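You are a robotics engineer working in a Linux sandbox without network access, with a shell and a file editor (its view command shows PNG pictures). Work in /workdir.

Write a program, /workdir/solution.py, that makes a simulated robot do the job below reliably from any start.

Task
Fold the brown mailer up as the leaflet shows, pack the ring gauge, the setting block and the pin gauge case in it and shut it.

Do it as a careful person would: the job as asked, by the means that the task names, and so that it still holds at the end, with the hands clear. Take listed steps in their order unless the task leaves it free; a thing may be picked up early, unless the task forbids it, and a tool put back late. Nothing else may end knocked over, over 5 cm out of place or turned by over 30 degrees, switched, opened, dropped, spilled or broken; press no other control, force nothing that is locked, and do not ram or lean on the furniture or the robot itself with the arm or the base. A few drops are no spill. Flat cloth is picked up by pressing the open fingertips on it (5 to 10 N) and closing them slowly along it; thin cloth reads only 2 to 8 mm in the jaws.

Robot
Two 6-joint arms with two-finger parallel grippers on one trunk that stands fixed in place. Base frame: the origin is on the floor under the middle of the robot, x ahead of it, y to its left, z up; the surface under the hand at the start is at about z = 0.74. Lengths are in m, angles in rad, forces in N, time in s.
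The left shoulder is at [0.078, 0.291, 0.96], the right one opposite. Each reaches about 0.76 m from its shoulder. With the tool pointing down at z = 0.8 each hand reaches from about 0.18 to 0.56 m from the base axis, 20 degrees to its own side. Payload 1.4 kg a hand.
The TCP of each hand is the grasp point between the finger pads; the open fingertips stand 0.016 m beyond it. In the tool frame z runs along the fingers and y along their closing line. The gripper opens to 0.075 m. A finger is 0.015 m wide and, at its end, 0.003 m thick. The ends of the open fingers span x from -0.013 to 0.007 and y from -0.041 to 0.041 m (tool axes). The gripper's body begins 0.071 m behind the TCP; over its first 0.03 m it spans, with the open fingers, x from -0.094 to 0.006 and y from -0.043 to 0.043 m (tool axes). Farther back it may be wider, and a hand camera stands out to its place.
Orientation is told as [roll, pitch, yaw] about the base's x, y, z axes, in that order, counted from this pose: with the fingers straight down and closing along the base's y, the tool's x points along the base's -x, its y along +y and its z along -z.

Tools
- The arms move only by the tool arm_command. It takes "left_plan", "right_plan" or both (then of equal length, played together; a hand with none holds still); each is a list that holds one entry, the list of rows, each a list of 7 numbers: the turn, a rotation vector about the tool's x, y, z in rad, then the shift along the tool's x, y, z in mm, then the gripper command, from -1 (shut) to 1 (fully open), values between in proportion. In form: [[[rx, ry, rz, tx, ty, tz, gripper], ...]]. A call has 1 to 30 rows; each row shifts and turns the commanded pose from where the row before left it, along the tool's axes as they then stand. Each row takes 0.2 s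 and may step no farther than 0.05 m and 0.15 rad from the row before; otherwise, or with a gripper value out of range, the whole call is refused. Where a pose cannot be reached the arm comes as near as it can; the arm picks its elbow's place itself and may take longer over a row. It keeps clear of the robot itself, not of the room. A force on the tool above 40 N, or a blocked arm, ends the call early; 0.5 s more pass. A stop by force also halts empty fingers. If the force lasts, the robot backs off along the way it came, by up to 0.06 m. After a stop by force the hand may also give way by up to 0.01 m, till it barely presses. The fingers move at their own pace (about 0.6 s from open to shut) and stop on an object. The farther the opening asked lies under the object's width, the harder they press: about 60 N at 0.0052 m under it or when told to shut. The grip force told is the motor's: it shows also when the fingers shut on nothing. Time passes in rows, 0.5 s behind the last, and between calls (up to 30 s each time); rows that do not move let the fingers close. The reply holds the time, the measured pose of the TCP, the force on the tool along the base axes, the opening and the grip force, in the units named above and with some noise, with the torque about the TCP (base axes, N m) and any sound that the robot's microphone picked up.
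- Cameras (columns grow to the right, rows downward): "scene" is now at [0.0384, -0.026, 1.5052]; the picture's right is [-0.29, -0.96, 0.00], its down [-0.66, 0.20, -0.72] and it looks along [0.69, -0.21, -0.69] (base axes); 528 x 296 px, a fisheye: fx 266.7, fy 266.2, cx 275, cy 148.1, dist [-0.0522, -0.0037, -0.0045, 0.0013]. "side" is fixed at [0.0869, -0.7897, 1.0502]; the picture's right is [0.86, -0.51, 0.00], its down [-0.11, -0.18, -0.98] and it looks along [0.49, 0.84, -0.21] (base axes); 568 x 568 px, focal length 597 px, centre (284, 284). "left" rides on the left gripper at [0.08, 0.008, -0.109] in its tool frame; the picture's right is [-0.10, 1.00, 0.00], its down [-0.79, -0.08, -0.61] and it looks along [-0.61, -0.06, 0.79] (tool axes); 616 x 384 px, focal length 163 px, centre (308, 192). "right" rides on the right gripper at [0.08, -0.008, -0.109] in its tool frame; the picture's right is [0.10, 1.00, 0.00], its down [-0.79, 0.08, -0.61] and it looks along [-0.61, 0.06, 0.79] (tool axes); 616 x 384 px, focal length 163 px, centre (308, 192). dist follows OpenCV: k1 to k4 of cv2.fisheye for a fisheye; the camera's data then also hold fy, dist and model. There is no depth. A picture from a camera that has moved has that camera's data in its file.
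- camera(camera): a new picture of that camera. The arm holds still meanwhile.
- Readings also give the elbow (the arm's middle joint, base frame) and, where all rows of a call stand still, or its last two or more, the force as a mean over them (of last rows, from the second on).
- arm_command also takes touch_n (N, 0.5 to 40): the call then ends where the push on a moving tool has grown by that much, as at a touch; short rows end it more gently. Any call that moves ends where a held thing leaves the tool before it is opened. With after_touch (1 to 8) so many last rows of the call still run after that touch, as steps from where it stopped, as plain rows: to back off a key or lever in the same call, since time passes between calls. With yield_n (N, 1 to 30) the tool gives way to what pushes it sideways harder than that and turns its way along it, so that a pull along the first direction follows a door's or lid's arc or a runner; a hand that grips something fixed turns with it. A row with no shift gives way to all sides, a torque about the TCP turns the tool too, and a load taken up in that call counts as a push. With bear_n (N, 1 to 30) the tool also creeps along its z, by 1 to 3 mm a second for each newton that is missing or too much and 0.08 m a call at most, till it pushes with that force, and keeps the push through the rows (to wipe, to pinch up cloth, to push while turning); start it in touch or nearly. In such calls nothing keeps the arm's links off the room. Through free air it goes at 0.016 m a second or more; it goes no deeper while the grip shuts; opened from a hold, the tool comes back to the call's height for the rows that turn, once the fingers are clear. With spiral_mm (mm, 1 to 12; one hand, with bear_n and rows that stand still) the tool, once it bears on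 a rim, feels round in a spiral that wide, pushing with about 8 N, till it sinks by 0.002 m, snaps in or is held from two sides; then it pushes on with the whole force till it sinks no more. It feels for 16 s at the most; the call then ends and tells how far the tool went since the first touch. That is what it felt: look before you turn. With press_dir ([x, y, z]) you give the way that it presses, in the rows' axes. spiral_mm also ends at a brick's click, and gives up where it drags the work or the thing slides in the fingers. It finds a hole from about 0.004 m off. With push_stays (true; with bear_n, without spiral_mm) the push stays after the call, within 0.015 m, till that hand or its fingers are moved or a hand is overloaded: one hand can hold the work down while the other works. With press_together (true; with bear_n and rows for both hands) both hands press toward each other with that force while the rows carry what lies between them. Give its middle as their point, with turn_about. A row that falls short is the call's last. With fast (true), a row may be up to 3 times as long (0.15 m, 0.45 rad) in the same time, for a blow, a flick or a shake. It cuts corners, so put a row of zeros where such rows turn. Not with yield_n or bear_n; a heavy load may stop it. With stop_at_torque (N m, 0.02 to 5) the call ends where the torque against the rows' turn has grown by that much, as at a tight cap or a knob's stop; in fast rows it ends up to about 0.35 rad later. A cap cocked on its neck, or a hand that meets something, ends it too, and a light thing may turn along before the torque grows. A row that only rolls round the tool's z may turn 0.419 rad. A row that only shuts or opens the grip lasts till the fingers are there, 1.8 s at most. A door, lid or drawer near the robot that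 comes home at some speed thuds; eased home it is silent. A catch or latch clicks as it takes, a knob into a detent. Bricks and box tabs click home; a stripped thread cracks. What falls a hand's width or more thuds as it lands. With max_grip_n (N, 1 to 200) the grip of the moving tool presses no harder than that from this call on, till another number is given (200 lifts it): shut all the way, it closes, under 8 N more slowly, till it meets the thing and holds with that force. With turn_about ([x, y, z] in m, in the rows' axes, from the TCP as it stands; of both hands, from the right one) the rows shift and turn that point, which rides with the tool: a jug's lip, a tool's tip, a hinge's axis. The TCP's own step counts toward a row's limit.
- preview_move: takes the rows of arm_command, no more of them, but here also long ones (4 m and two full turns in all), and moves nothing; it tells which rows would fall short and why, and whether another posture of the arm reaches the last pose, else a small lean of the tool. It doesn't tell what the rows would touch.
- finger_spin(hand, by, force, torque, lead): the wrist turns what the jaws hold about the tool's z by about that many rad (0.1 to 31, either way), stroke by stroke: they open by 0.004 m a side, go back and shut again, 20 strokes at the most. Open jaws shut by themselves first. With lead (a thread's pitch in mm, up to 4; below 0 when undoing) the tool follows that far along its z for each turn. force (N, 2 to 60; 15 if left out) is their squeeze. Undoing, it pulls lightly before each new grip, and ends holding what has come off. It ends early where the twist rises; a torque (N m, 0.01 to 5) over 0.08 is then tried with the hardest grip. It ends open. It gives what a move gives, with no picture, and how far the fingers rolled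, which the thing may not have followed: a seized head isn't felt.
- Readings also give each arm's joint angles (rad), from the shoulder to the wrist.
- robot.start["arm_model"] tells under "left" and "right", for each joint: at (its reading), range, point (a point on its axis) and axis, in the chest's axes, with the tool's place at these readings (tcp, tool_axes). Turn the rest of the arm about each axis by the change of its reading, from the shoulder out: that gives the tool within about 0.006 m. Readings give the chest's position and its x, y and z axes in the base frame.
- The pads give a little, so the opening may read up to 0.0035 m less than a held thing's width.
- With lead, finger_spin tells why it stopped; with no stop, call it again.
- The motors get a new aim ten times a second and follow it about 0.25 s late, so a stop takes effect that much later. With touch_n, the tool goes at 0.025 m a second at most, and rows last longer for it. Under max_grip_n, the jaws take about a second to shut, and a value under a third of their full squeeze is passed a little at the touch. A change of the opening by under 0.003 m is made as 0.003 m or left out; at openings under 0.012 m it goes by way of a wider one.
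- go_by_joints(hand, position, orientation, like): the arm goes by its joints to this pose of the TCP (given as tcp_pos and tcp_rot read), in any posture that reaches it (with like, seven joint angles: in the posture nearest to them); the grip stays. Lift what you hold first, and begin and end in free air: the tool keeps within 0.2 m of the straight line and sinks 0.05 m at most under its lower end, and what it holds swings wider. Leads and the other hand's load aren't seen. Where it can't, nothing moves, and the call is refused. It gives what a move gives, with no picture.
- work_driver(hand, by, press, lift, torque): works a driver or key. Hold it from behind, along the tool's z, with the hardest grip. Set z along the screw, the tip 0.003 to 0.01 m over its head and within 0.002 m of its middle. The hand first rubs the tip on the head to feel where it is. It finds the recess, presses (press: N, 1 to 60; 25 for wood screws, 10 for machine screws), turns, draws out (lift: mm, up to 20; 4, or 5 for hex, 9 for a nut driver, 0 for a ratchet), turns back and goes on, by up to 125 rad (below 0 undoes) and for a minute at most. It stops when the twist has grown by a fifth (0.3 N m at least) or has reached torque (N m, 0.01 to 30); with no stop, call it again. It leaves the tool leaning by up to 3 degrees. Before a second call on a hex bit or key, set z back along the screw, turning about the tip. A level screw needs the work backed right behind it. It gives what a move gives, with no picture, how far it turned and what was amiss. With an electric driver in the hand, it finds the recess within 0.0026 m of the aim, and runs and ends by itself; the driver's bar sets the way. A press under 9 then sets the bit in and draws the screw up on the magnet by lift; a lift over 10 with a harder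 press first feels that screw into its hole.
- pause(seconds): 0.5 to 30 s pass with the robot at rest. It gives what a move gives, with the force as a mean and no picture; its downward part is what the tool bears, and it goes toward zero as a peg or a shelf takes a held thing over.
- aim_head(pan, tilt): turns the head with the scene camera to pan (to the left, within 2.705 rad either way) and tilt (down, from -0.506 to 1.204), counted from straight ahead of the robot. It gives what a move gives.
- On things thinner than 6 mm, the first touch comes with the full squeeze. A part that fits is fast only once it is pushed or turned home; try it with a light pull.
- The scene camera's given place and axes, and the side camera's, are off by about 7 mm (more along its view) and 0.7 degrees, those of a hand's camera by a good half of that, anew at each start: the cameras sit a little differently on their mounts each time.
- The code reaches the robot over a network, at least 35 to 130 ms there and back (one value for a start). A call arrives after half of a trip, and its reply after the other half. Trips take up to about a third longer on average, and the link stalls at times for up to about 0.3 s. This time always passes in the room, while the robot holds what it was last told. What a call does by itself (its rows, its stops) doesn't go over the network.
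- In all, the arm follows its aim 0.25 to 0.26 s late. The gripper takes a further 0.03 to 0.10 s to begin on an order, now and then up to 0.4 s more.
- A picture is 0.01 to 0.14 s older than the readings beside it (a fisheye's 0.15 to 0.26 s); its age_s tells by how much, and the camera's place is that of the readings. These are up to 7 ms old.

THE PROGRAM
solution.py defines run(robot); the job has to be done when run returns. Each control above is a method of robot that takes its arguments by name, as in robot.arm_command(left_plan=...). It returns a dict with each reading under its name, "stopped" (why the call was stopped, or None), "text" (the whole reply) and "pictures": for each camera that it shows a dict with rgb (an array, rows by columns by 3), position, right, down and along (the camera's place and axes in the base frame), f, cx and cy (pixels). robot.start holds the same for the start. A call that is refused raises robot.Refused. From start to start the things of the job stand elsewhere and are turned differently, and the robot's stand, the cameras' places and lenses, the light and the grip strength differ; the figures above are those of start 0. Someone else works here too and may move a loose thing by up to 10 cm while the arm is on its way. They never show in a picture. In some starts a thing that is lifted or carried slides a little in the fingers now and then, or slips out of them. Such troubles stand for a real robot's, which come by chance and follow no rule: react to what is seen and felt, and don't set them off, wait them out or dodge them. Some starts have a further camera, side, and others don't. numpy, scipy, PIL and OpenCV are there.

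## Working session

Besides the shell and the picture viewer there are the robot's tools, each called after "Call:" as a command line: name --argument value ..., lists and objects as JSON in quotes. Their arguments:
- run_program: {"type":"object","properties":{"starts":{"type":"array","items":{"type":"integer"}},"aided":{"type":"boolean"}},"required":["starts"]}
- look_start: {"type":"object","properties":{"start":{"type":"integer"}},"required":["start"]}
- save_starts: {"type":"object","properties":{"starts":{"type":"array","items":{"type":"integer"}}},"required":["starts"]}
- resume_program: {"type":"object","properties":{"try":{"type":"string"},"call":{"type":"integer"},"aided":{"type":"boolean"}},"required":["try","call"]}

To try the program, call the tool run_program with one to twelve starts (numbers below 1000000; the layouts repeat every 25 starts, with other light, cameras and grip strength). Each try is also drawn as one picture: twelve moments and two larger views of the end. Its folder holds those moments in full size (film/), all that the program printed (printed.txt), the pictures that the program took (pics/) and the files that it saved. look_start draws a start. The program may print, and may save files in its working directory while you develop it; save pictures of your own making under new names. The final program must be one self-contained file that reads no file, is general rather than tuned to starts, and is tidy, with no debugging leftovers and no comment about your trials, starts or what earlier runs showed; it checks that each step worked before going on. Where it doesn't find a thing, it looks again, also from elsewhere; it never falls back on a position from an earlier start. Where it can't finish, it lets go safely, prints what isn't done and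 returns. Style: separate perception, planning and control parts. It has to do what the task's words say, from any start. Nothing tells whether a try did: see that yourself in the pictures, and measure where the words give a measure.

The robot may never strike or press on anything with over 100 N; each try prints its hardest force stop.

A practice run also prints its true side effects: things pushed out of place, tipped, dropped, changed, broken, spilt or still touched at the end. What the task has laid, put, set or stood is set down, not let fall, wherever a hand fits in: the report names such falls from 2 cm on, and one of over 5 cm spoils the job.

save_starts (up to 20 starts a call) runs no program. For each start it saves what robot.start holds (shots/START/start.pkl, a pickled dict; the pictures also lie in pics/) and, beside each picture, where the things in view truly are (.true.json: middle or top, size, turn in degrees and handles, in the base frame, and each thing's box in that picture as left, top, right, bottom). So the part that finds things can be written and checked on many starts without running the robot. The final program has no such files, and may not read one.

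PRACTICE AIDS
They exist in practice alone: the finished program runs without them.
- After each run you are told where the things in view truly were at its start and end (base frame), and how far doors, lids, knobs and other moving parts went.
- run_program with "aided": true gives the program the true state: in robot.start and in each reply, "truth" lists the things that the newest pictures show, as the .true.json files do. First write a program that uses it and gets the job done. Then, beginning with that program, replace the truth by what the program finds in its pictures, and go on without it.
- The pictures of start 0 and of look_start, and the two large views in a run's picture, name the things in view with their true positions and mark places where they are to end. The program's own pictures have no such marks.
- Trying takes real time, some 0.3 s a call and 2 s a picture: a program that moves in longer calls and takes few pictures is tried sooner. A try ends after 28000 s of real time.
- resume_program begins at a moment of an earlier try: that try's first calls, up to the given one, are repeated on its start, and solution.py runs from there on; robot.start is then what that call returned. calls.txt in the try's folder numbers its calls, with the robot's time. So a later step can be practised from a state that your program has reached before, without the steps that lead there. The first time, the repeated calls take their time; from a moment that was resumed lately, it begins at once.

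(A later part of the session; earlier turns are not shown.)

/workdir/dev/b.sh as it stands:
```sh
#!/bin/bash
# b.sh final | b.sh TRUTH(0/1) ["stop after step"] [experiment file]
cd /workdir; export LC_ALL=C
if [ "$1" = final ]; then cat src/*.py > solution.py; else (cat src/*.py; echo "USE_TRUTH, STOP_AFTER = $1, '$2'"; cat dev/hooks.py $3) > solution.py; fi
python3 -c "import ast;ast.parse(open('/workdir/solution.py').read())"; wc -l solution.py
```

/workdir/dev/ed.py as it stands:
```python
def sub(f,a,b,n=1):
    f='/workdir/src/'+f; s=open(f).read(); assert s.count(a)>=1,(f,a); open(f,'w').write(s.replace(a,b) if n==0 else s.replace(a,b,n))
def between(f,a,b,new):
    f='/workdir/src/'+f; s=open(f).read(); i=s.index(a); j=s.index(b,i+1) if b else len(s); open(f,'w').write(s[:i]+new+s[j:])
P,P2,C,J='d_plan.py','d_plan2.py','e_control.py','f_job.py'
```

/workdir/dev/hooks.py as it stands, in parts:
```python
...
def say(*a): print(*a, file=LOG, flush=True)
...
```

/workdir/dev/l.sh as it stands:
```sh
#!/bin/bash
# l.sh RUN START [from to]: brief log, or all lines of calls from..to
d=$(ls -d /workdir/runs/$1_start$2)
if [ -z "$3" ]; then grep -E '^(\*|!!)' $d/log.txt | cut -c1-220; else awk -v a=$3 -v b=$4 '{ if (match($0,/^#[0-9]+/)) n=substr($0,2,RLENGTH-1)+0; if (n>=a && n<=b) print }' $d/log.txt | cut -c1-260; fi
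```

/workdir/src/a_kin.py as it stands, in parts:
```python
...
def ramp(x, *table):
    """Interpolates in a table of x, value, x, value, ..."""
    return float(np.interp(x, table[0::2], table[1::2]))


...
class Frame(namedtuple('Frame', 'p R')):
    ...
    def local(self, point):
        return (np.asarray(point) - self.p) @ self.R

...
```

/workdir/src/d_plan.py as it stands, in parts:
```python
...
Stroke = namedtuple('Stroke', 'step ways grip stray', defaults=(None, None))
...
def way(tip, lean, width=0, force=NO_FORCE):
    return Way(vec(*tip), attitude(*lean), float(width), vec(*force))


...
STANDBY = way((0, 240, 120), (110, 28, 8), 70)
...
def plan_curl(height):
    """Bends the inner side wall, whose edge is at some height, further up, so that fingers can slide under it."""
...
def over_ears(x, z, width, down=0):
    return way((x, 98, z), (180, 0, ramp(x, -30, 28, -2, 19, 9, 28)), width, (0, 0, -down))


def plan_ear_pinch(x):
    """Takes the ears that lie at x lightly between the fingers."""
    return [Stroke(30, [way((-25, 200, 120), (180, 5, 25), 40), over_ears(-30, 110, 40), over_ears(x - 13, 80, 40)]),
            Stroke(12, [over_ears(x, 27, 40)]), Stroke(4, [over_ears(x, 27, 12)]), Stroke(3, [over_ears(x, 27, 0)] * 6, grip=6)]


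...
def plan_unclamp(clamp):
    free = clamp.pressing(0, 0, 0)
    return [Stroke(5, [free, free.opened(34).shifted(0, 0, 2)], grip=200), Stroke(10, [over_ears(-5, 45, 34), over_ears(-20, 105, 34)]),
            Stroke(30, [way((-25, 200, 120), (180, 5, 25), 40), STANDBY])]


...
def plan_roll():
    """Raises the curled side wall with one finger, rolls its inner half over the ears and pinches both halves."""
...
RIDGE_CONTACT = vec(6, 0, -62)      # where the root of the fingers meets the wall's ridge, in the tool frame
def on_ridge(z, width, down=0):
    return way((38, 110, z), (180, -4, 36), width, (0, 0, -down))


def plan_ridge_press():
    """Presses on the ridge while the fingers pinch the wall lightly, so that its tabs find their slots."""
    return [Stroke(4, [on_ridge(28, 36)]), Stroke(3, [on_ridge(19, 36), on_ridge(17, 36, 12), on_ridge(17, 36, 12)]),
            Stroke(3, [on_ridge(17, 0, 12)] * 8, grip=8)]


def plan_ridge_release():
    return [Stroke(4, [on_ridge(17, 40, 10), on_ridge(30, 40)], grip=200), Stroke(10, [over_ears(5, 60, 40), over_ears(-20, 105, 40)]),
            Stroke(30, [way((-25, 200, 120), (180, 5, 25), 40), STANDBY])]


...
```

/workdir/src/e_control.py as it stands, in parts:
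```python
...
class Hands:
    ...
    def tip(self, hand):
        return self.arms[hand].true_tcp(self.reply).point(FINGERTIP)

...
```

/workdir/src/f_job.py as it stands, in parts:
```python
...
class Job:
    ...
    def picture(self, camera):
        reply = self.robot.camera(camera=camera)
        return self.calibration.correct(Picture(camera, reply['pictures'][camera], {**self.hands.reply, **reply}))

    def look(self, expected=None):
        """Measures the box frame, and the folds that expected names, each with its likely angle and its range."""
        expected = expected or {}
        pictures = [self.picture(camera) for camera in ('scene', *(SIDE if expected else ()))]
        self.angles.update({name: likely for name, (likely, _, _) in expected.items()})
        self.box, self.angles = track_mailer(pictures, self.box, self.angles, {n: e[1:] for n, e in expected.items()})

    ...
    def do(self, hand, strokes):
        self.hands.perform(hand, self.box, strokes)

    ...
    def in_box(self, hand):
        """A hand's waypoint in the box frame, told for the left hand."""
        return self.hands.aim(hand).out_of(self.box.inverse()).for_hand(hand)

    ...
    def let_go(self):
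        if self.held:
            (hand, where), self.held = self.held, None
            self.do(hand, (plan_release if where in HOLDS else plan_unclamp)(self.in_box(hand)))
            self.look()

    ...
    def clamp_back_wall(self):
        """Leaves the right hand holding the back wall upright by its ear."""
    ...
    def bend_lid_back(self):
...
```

```bash
cd /workdir; dev/l.sh 103 0 269 345
```

```text
#270 | l18 (-15 98 80) e(3 -1 0) F(-4 2 0) w40
#271 | l5 (-2 98 27) e(3 -1 -1) F(-4 1 1) w40
#272 | l4 (-2 98 27) e(5 1 -1) F(-1 1 1) w12
#273 | l7 (-2 98 27) e(5 4 -1) F(-2 2 2) w3
#274 | r8 (9 -96 13) e(-5 -4 -5) F(1 0 0) w34
#275 | r11 (-20 -98 105) e(-4 0 -2) F(2 3 0) w34
#276 | r16 (0 -240 120) e(-1 0 -1) F(-4 0 -1) w70   >> box=(379 -2 2)
#277 | l9 (-2 98 11) e(2 5 -7) F(1 -1 11) w3   >> Lfe=90 Lbe=90 Lw=0 box=(378 -3 2)
#278 | l4 (-2 98 11) e(1 5 -7) F(0 2 10) w2
* look #281 2s box (378 -3 2) err(0 -1 0) F=79/80 B=88/92 Lfe=102/90
#282 | l8 (1 99 13) e(0 5 -7) F(1 0 -1) w34   >> B=78 Lbe=87 box=(378 -6 2)
#283 | l11 (-20 98 105) e(-3 4 -4) F(2 -4 -1) w34
#284 | l16 (0 240 120) e(1 1 -1) F(-3 -1 -1) w70
* look #285 1s box (378 -6 2) err(2 -1 1) B=88/78 Lfe=102/90
#286 | l8 (-10 187 12) e(-3 0 -2) F(1 0 3) w64
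#287 | l7 (-10 187 7) e(-8 2 -3) F(-2 1 20) w64   >> Lt=0 Li=0 box=(378 -7 2)
#288 | r20 (151 -132 109) e(0 2 0) F(7 -1 -1) w0   >> Li=1
#289 | r14 (53 -132 141) e(-1 3 -2) F(5 0 -1) w0   >> Lt=-1 Lid=1 Rw=11 box=(376 -7 2)
#290 | r12 (108 -132 133) e(-1 2 -1) F(-3 1 1) w0   >> Lid=-9 Rw=2
#291 | r17 (0 -240 120) e(-2 0 -1) F(4 0 0) w70
#292 | r10 (-112 -60 52) e(-3 -2 -3) F(0 0 2) w0
#293 | r9 (-62 -60 56) e(-4 0 -1) F(-6 -3 1) w0   >> F=92 B=81 box=(377 -7 2)
#294 | r6 (-86 -60 56) e(-2 0 -1) F(2 1 0) w0   >> F=80
#295 | r9 (0 -240 120) e(-1 0 -1) F(-4 1 0) w70   >> Rw=1
#296 | r18 (-4 -98 80) e(0 1 -1) F(-3 -1 0) w40
#297 | r5 (9 -98 27) e(-3 0 -3) F(0 0 1) w40
#298 | r4 (9 -98 27) e(-4 -1 -4) F(0 0 1) w12
#299 | r7 (9 -98 27) e(-4 -1 -4) F(0 -1 3) w3   >> Rfe=90 Rbe=91
#300 | r9 (9 -98 11) e(-11 -3 -6) F(-2 -1 14) w3   >> B=92 Rfe=88 Rbe=88
#301 | r4 (9 -98 11) e(-11 -4 -6) F(-2 -1 14) w3
#302 | l10 (-10 187 57) e(2 -2 2) F(1 -1 -1) w64
#303 | l7 (0 240 120) e(3 0 1) F(0 -1 -2) w70
* look #306 2s box (377 -7 2) err(-1 0 -1) F=79/80 B=96/92 Lfe=102/90?
#307 | l18 (-15 98 80) e(2 0 -1) F(-2 1 1) w39
#308 | l5 (-2 98 27) e(3 -1 -1) F(-4 2 2) w39
#309 | l4 (-2 98 27) e(3 0 -1) F(-2 2 0) w12   >> Lbe=90
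#310 | l7 (-2 98 27) e(3 1 -1) F(-2 2 2) w3   >> Lfe=92 Lbe=93
#311 | r8 (16 -97 13) e(-7 -4 -5) F(0 0 -1) w34   >> Lbe=92 box=(377 -8 1)
#312 | r11 (-20 -98 105) e(-4 -1 -2) F(3 2 -2) w34   >> Lfe=91 Lbe=91 Lw=-1 box=(377 -9 1)
#313 | r16 (0 -240 120) e(-1 0 -1) F(-2 0 0) w70   >> Lfe=90 Lbe=90 box=(377 -10 1)
#314 | l9 (-2 98 11) e(2 2 -6) F(1 -1 8) w3   >> F=86 box=(376 -10 1)
#315 | l4 (-2 98 11) e(2 2 -6) F(1 -1 11) w2
* look #318 2s box (376 -10 1) err(-1 -1 0) F=88/86 B=91/92 Lfe=102/90
#319 | r14 (-12 -240 14) e(-4 1 -4) F(-1 0 2) w44
#320 | r14 (-12 -232 6) e(-5 5 0) F(-2 -7 7) w45   >> box=(375 -10 1)
#321 | r22 (-12 -166 85) e(-4 3 3) F(-3 -3 3) w44   >> Rt=68 Ri=17 box=(375 -9 0)
#322 | r12 (-12 -236 63) e(1 0 2) F(0 0 -2) w44   >> Rt=27 Ri=4
#323 | r12 (0 -280 120) e(-2 0 -1) F(0 0 0) w68   >> Lid=-18 box=(375 -9 1)
* look #326 2s box (375 -9 1) err(0 0 -1) Lfe=102/90 Rt=10/27 Ri=21/4
#327 | r15 (-2 -268 18) e(0 -1 -1) F(-4 2 1) w0   >> F=85.9 B=92.2 Lfe=89.8 Lbe=89.7 Lo=0.3 Lt=-0.6 Li=0.6 Rfe=87.9 Ro=-0.0 Rt=27.2 Ri=4.0 Lw=-1.0 Rbe=88.2 Lid=-17.6 T=-0.0 Rw=1.3
#328 | r3 (-2 -230 16) e(-3 1 -2) F(1 -1 -2) w0
#329 | r26 (-2 -113 102) e(-4 0 -4) F(-4 -3 1) w75   >> Lbe=89.8 Rfe=88.6 Ro=82.7 Rt=51.2 Ri=9.4 Rbe=89.4 Rw=0.6
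#330 | r12 (-2 -85 50) e(-4 -3 -5) F(2 2 2) w66   >> F=85.2 B=91.3 Lfe=90.0 Lbe=90.0 Rfe=89.9 Ro=90.2 Rt=53.9 Ri=78.2 Rbe=89.8
#331 | r17 (6 -100 18) e(-8 -1 0) F(-2 2 6) w9   >> B=91.2 Lfe=90.2 Lbe=90.2 Ro=90.3 Rt=64.1 Ri=115.7 box=(376 -9 1)
#332 | r4 (12 -104 21) e(-7 3 -1) F(-3 -1 2) w30   >> Rfe=89.8 Ro=89.6 Rt=59.5 Ri=110.6 Rbe=89.6
#333 | r7 (38 -110 28) e(-5 7 -2) F(2 2 -2) w37   >> Ro=89.7 Rt=55.2 Ri=114.2 Rw=-1.4
#334 | r8 (38 -110 17) e(-4 8 0) F(-2 1 15) w37   >> Lfe=90.1 Lbe=90.1 Ro=89.5 Rt=64.1 Ri=105.5 Rbe=89.5
#335 | r13 (38 -110 17) e(-4 10 -1) F(-3 -3 16) w12   >> Lfe=90.0 Lbe=90.0 Ro=89.9 Rt=69.3 Ri=109.2 Rbe=89.6
#336 | r3 (38 -110 17) e(-4 10 -2) F(-2 -1 21) w12
#337 | r3 (38 -110 17) e(-6 10 -2) F(-1 0 23) w12   >> Rt=69.4
* grip 8
#338 | l4 (-2 100 11) e(2 3 -6) F(-1 1 10) w3   >> B=91.1 Lfe=89.8 Lbe=89.8
* grip 4
#339 | l4 (-2 100 11) e(3 3 -7) F(2 0 10) w3   >> Rfe=89.6 Ro=90.0 Rt=69.5 Ri=110.6
* grip 2
#340 | l4 (-2 100 11) e(3 3 -7) F(0 0 10) w3   >> Rt=69.4 Ri=110.7
* grip 1
#341 | l4 (-2 100 11) e(2 3 -7) F(0 0 11) w3   >> Rt=69.3 Ri=110.8 box=(376 -8 1)
* unclamp
#342 | l5 (-2 100 11) e(2 3 -7) F(1 0 10) w12   >> Lo=0.1 Rt=69.2
#343 | r2 (38 -110 17) e(-6 10 -3) F(-2 -2 24) w9   >> Ri=110.9
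* open
#344 | r7 (38 -110 17) e(-5 18 -2) F(-1 4 21) w30 a(3 -1 1)   >> Lo=0.0 Ro=89.8 Rt=69.6 Ri=108.2 box=(376 -9 1)
* pinch
#345 | r11 (38 -110 17) e(-3 10 -2) F(-3 -2 25) w9   >> B=91.0 Lo=0.1 Rfe=90.0 Ro=90.3 Rt=69.2 Ri=110.8 Rbe=89.9 box=(376 -8 1)
* reclamp
```

```bash
cd /workdir; dev/l.sh 103 0 346 365
```

```text
#346 | l8 (-2 98 27) e(1 -1 1) F(-1 1 -1) w12   >> F=83.0 Lbe=90.0 Rt=69.6 Ri=110.4
#347 | l8 (-2 98 27) e(0 0 1) F(0 1 0) w3   >> Lfe=94.1 Lbe=94.4 Rt=69.8 Ri=110.3
#348 | l9 (-2 98 11) e(-4 4 -7) F(2 2 11) w3   >> Lfe=90.6 Lbe=90.8 Rt=70.0 Ri=110.0
#349 | r2 (38 -110 17) e(-3 10 -2) F(-2 -1 22) w9   >> Rt=70.1
#350 | r3 (38 -110 17) e(-8 8 -8) F(-2 1 28) w9   >> Ri=109.9
#353 | r10 (38 -110 30) e(-5 1 -1) F(0 1 -2) w40   >> F=84.2 Rfe=89.5 Ro=89.7 Rt=84.0 Ri=95.4 Rbe=89.6 box=(376 -9 1)
!! #353 ['heard: click, click']
#354 | r11 (-20 -98 105) e(-4 1 -1) F(4 2 -1) w40   >> F=84.5
#355 | r16 (0 -240 120) e(-1 0 -1) F(1 1 0) w70   >> B=90.9 Li=0.5 Rw=-1.3
* PRINT DONE
* end 355 F=84 B=91 Lfe=91 Lbe=91 Lo=0 Lt=-1 Li=0 Rfe=90 Ro=90 Rt=84 Ri=95 Lw=-1 Rbe=90 Lid=-18 T=-0 Rw=-1
```

```bash
cd /workdir; PYTHONPATH=dev python3 - <<'EOF'
from ed import *
sub(P, "return way((x, 98, z), (180, 0, ramp(x, -30, 28, -2, 19, 9, 28)), width, (0, 0, -down))", "return way((x, 98, z), (180, 0, 28), width, (0, 0, -down))")
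EOF
cat > dev/x1.py <<'EOF'
def experiment(job):
    global FINE
    job.clamp_back_wall(); job.bend_lid_back(); hand, far = 'left', 'right'
    job.do(hand, plan_curl(0)); job.look({hand+' inner': (20,0,60), hand+' ridge': (10,0,40)})
    FINE=True; H=job.hands; H.clicks=0
    roll = plan_roll()
    job.do(hand, roll[:-1]); job.let_go(); job.do(hand, roll[-1:])
    H.arms[hand].contact = RIDGE_CONTACT
    job.do(hand, plan_ridge_press()[:2])
    def go(width, force, n=2, grip=None):
        job.do(hand, [Stroke(3, [on_ridge(17, width, force)] * n, grip=grip)])
    def at(x, z, force=0): return way((x, 40, z), (95, 22, 8), 0, (force, 0, 0))
    def push_front(force):
        job.do(far, [Stroke(30, [way((-80, 170, 120), (95, 25, 8)), at(-112, 95), at(-112, 54)]), Stroke(6, [at(-85, 56, 0.5), at(-64, 58, force), at(-64, 58, force)])])
    def leave(): job.do(far, [Stroke(4, [at(-86, 56)]), Stroke(30, [at(-92, 110), STANDBY])])
    push_front(3)
    stop = job.box.local(H.tip(far))[0]
    for k in range(12):
        job.do(far, [Stroke(6, [at(-64-1.5*k, 58, 0)]*2)]); back = stop - job.box.local(H.tip(far))[0]; say('* back %.1f' % back)
        if back > 3: break
    go(0, 16, 8, 10)
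    leave(); job.look()
    job.do(far, plan_ear_pinch(13)[:3] + [Stroke(3, [over_ears(13, 27, 0)] * 6, grip=14)])
    for z,f in ((24,3),(21,6),(18,8),(14,10),(11,11)):
        job.do(far, [Stroke(1.5, [over_ears(13, z, 0, f)])])
    go(0,20); job.picture(far); 
    job.do(far, plan_unclamp(job.in_box(far)))
    push_front(5); go(0,20); leave()
    job.picture('left'); job.picture('right')
    job.do(hand, plan_ridge_release()); job.picture('left')
EOF
dev/b.sh 0 "" dev/x1.py
```

```text
1964 solution.py
```

Call:
resume_program --try "095_start0" --call 239 --aided true

```text
start 0: the program ran to its end; ended at 654 s after 82 calls; force stops 0; side effects: none; picture: runs/104_start0/film.png
truly, at the start (base frame, m): brown mailer middle [0.406, -0.03, 0.741], turned -68.0 degrees; ring gauge middle [0.526, 0.323, 0.748], turned -11.0 degrees; brown mailer inside top [0.409, -0.029, 0.743], turned -68.0 degrees; setting block middle [0.338, 0.319, 0.748], turned -43.0 degrees; pin gauge case middle [0.623, -0.304, 0.748], turned 59.0 degrees; brown mailer front wall middle [0.315, -0.067, 0.741], turned to 0.0 degrees (shut 90.0, open 0.0); brown mailer right front ear middle [0.364, -0.185, 0.741], turned to -0.0 degrees (shut 90.0, open 0.0); brown mailer left inner wall middle [0.323, 0.172, 0.741], turned to 0.0 degrees (shut 90.0, open 0.0); brown mailer left wall top middle [0.338, 0.136, 0.741], turned to 0.0 degrees (shut 90.0, open 0.0); brown mailer right outer wall middle [0.459, -0.16, 0.741], turned to -0.0 degrees (shut 90.0, open 0.0); brown mailer left front ear middle [0.268, 0.051, 0.741], turned to -0.0 degrees (shut 90.0, open 0.0); brown mailer left outer wall middle [0.353, 0.099, 0.741], turned to 0.0 degrees (shut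 90.0, open 0.0); brown mailer right wall top middle [0.474, -0.197, 0.741], turned to 0.0 degrees (shut 90.0, open 0.0); brown mailer back wall middle [0.496, 0.007, 0.741], turned to -0.0 degrees (shut 90.0, open 0.0); brown mailer left back ear middle [0.447, 0.124, 0.741], turned to 0.0 degrees (shut 90.0, open 0.0); brown mailer right inner wall middle [0.488, -0.233, 0.741], turned to 0.0 degrees (shut 90.0, open 0.0)
truly, at the end (base frame, m): brown mailer middle [0.349, 0.024, 0.798], turned -74.0 degrees; ring gauge middle [0.565, 0.332, 0.748], turned -9.0 degrees; brown mailer inside top [0.352, 0.025, 0.795], turned -74.0 degrees; setting block middle [0.357, 0.392, 0.748], turned 18.0 degrees; pin gauge case middle [0.623, -0.304, 0.748], turned 59.0 degrees; brown mailer right inner wall middle [0.412, -0.186, 0.799], turned to 0.7 degrees (shut 90.0, open 0.0); brown mailer right wall top middle [0.399, -0.149, 0.799], turned to 0.8 degrees (shut 90.0, open 0.0); brown mailer left wall top middle [0.362, 0.182, 0.822], turned to 38.7 degrees (shut 90.0, open 0.0); brown mailer left inner wall middle [0.384, 0.153, 0.828], turned to 71.3 degrees (shut 90.0, open 0.0); brown mailer right outer wall middle [0.388, -0.11, 0.798], turned to 0.6 degrees (shut 90.0, open 0.0); brown mailer left lid wing middle [0.465, 0.182, 0.751], turned to -2.3 degrees (shut 90.0, open 0.0); brown mailer left outer wall middle [0.339, 0.152, 0.809], turned to 52.1 degrees (shut 90.0, open 0.0); brown mailer right front ear middle [0.396, -0.068, 0.85], turned to 86.6 degrees (shut 90.0, open 0.0); brown mailer left front ear middle [0.34, 0.126, 0.849], turned to 88.4 degrees (shut 90.0, open 0.0); brown mailer left back ear middle [0.371, 0.137, 0.776], turned to 84.5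 degrees (shut 90.0, open 0.0); brown mailer right back ear middle [0.428, -0.059, 0.777], turned to 87.0 degrees (shut 90.0, open 0.0)
truly, parts that move: brown mailer front wall turns from 90 (shut) to 0 (open) degrees: 0 at the start, 0 to 92.2 on the way, 82.6 at the end; brown mailer right front ear turns from 90 (shut) to 0 (open) degrees: -0 at the start, -0 to 92 on the way, 86.6 at the end; brown mailer left inner wall turns from 90 (shut) to 0 (open) degrees: 0 at the start, 0 to 123.2 on the way, 71.3 at the end; brown mailer left wall top turns from 90 (shut) to 0 (open) degrees: 0 at the start, -0.7 to 69.2 on the way, 38.7 at the end; brown mailer right outer wall turns from 90 (shut) to 0 (open) degrees: -0 at the start, -0 to 2.3 on the way, 0.6 at the end; brown mailer left front ear turns from 90 (shut) to 0 (open) degrees: -0 at the start, -0 to 93.9 on the way, 88.4 at the end; brown mailer left outer wall turns from 90 (shut) to 0 (open) degrees: 0 at the start, 0 to 90.7 on the way, 52.1 at the end; brown mailer right wall top turns from 90 (shut) to 0 (open) degrees: 0 at the start, -0.6 to 0.8 on the way, 0.8 at the end
DONE
```

```bash
cd /workdir; dev/l.sh 104 0 281 365
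```

```text
#281 | l12 (-2 85 50) e(2 5 -2) F(0 0 4) w66   >> F=79.1 B=91.3 Lfe=93.9 Lbe=104.2 Lo=90.7 Lt=51.7 Li=75.4 Rfe=89.5 Rbe=89.7
#282 | l17 (6 100 18) e(-5 4 10) F(-4 1 15) w8   >> F=79.9 Lfe=90.0 Lbe=89.9 Lo=90.4 Lt=56.2 Li=123.2 Rfe=89.3 Rbe=89.5 box=(379 -3 2)
#283 | r8 (9 -96 13) e(-6 -4 -5) F(0 -1 0) w34   >> F=80.7 B=91.2 Lt=56.7 Li=122.8 Ro=0.0 Rbe=89.3 box=(381 -4 2)
#284 | r11 (-20 -98 105) e(-1 1 0) F(0 0 -2) w34   >> F=81.5 Lt=57.5 Li=122.0 Lw=-2.5 Rw=-0.3
#285 | r16 (0 -240 120) e(0 0 -2) F(-3 0 0) w70   >> F=81.8 Lt=58.3 Li=121.2
* look #286 1s box (381 -4 2) err(3 -1 -1) Lfe=102/90 Lo=0/90 Lt=10/58 Li=2/121
#287 | l4 (12 104 21) e(1 1 -2) F(-2 1 1) w30   >> F=81.7 B=81.7 Lfe=89.5 Lbe=89.5 Lo=89.6 Lt=48.1 Li=112.9 box=(391 7 -2)
#288 | l7 (38 110 28) e(-1 0 -2) F(3 -1 0) w36   >> F=81.3 B=81.3 Lo=89.5 Lt=45.7 Li=112.3 Lid=-19.3 box=(405 15 -4)
#289 | l8 (38 110 17) e(-2 3 0) F(-2 0 17) w36   >> F=80.9 B=80.9 Lo=89.6 Lt=48.8 Li=111.7 Lw=-2.4 box=(405 16 -3)
#290 | r11 (-112 -40 54) e(-2 -2 -2) F(0 -1 1) w0   >> B=81.0 Lo=89.5 Lt=49.7 Li=111.1
#291 | r10 (-64 -40 58) e(10 3 4) F(-3 -2 0) w0   >> F=82.7 Lt=50.3 Li=110.4 Rbe=89.2 box=(406 16 -2)
#292 | r2 (-64 -40 58) e(2 0 1) F(0 0 2) w0   >> F=81.1 Lt=50.5 Li=110.2
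* back 8.1
#293 | l13 (38 110 17) e(-2 13 0) F(-3 3 23) w19 a(4 0 -1)   >> F=81.7 B=81.7 Lfe=90.0 Lbe=90.0 Lo=90.3 Lt=55.2 Li=121.2 Ro=0.1
#294 | r6 (-86 -40 56) e(-2 0 -1) F(2 1 -1) w0   >> F=81.9 B=81.9 Lt=56.0 Li=120.8
#295 | r10 (0 -240 120) e(1 -2 -2) F(-3 1 -1) w70   >> F=82.1 B=82.1 Lo=90.4 Lt=59.6 Li=120.0 Lid=-19.2
#296 pic scene   >> Li=119.9
* look #296 1s box (406 16 -2) err(6 -1 -1) B=91/82 Lfe=102/90 Lo=0/90 Lt=10/60 Li=2/120
#297 | r19 (0 -98 80) e(0 -1 -1) F(-2 -1 2) w39   >> F=82.3 Lo=90.3 Lt=60.8 Li=118.8 box=(407 16 -2)
#298 | r5 (13 -98 27) e(-3 -2 -4) F(-3 0 2) w39   >> B=82.4 Lt=61.1 Li=118.6
#299 | r4 (13 -98 27) e(-3 -2 -4) F(0 0 1) w12   >> F=82.4 Lt=61.4 Li=118.3
#300 | r7 (13 -98 27) e(-3 -2 -4) F(0 2 1) w3   >> F=82.5 B=82.5 Lt=61.7 Li=117.9 Rbe=89.7
#301 | r2 (13 -98 24) e(-4 -2 -2) F(-2 -1 5) w3   >> Lt=61.9 Li=117.8 Rbe=89.9
#302 | r2 (13 -98 21) e(-5 -1 -1) F(-1 0 8) w3   >> B=83.1 Lt=62.0 Li=117.7 Rbe=90.0
#303 | r2 (13 -98 18) e(-8 -2 -6) F(-3 -2 11) w3   >> F=82.6 B=91.2 Lt=64.7 Li=115.1 Rfe=89.9 Rbe=90.1
#304 | r3 (13 -98 14) e(-9 -2 -4) F(-3 -2 14) w3   >> Lt=64.8 Rbe=90.0
#305 | r2 (13 -98 11) e(-8 -1 -4) F(-1 0 14) w3   >> F=82.7 Lt=64.9 Li=115.0 Rfe=90.0 Ro=0.0 Rbe=90.2
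#306 | l14 (38 110 17) e(-25 -4 -8) F(-12 0 29) w10 a(0 5 -1)   >> Lfe=89.9 Lbe=89.8 Lo=90.2 Lt=66.0 Li=113.9 Rfe=86.7 Rbe=87.0 box=(415 15 -6)
#308 | r8 (13 -98 13) e(-4 -6 -5) F(0 1 0) w34   >> F=82.8 Lfe=89.8 Lt=66.5 Li=113.4 Rfe=86.6
#309 | r11 (-20 -98 105) e(-1 1 0) F(-2 -2 -2) w34   >> B=91.1 Lbe=89.7 Lo=90.1 Lt=67.0 Li=112.9 box=(416 15 -6)
#310 | r16 (0 -240 120) e(0 0 -2) F(-2 0 -1) w70   >> F=82.9 Lfe=89.7 Lt=67.9 Li=112.1 Rt=-0.4 box=(416 14 -6)
#311 | r11 (-112 -40 54) e(-4 -2 -4) F(-1 -2 2) w0   >> Lfe=89.6 Lbe=89.6 Lo=90.0 Lt=68.3 Li=111.7
#312 | r10 (-64 -40 58) e(6 0 1) F(-5 -2 -1) w0   >> F=90.7 Lt=68.8 Li=111.2 box=(417 15 -6)
#313 | l2 (38 110 17) e(-23 -4 -7) F(-8 -1 28) w10 a(0 5 -1)   >> F=90.8
#314 | r6 (-86 -40 56) e(0 -1 -1) F(3 2 -1) w0   >> Lt=68.9 Li=111.1
#315 | r10 (0 -240 120) e(0 0 -3) F(-2 0 0) w70   >> Lt=69.2 Li=110.8
#318 | l9 (38 110 30) e(-5 1 -4) F(0 -1 -2) w40   >> F=84.8 B=84.8 Lfe=89.3 Lbe=89.3 Lo=88.4 Lt=52.6 Li=102.1 Rt=0.1 Ri=-0.0 Lid=-18.9 box=(432 36 -6)t2
#319 | l11 (-20 98 105) e(-2 3 -4) F(3 -1 -1) w40   >> F=82.6 B=82.6 Lfe=88.9 Lbe=88.9 Lo=86.6 Lt=45.5 Li=89.9 Ro=2.3 Rt=0.8 Ri=0.7 Lw=-2.3 box=(363 27 2)t41
#320 | l16 (0 240 120) e(2 0 0) F(0 -1 -1) w70   >> Lfe=88.4 Lbe=84.5 Lo=52.1 Lt=38.7 Li=71.3 Ro=0.6 box=(342 20 15)t66
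* PRINT DONE
* end 321 F=83 B=83 Lfe=88 Lbe=84 Lo=52 Lt=39 Li=71 Rfe=87 Ro=1 Rt=1 Ri=1 Lw=-2 Rbe=87 Lid=-19 T=-0 Rw=-0
```

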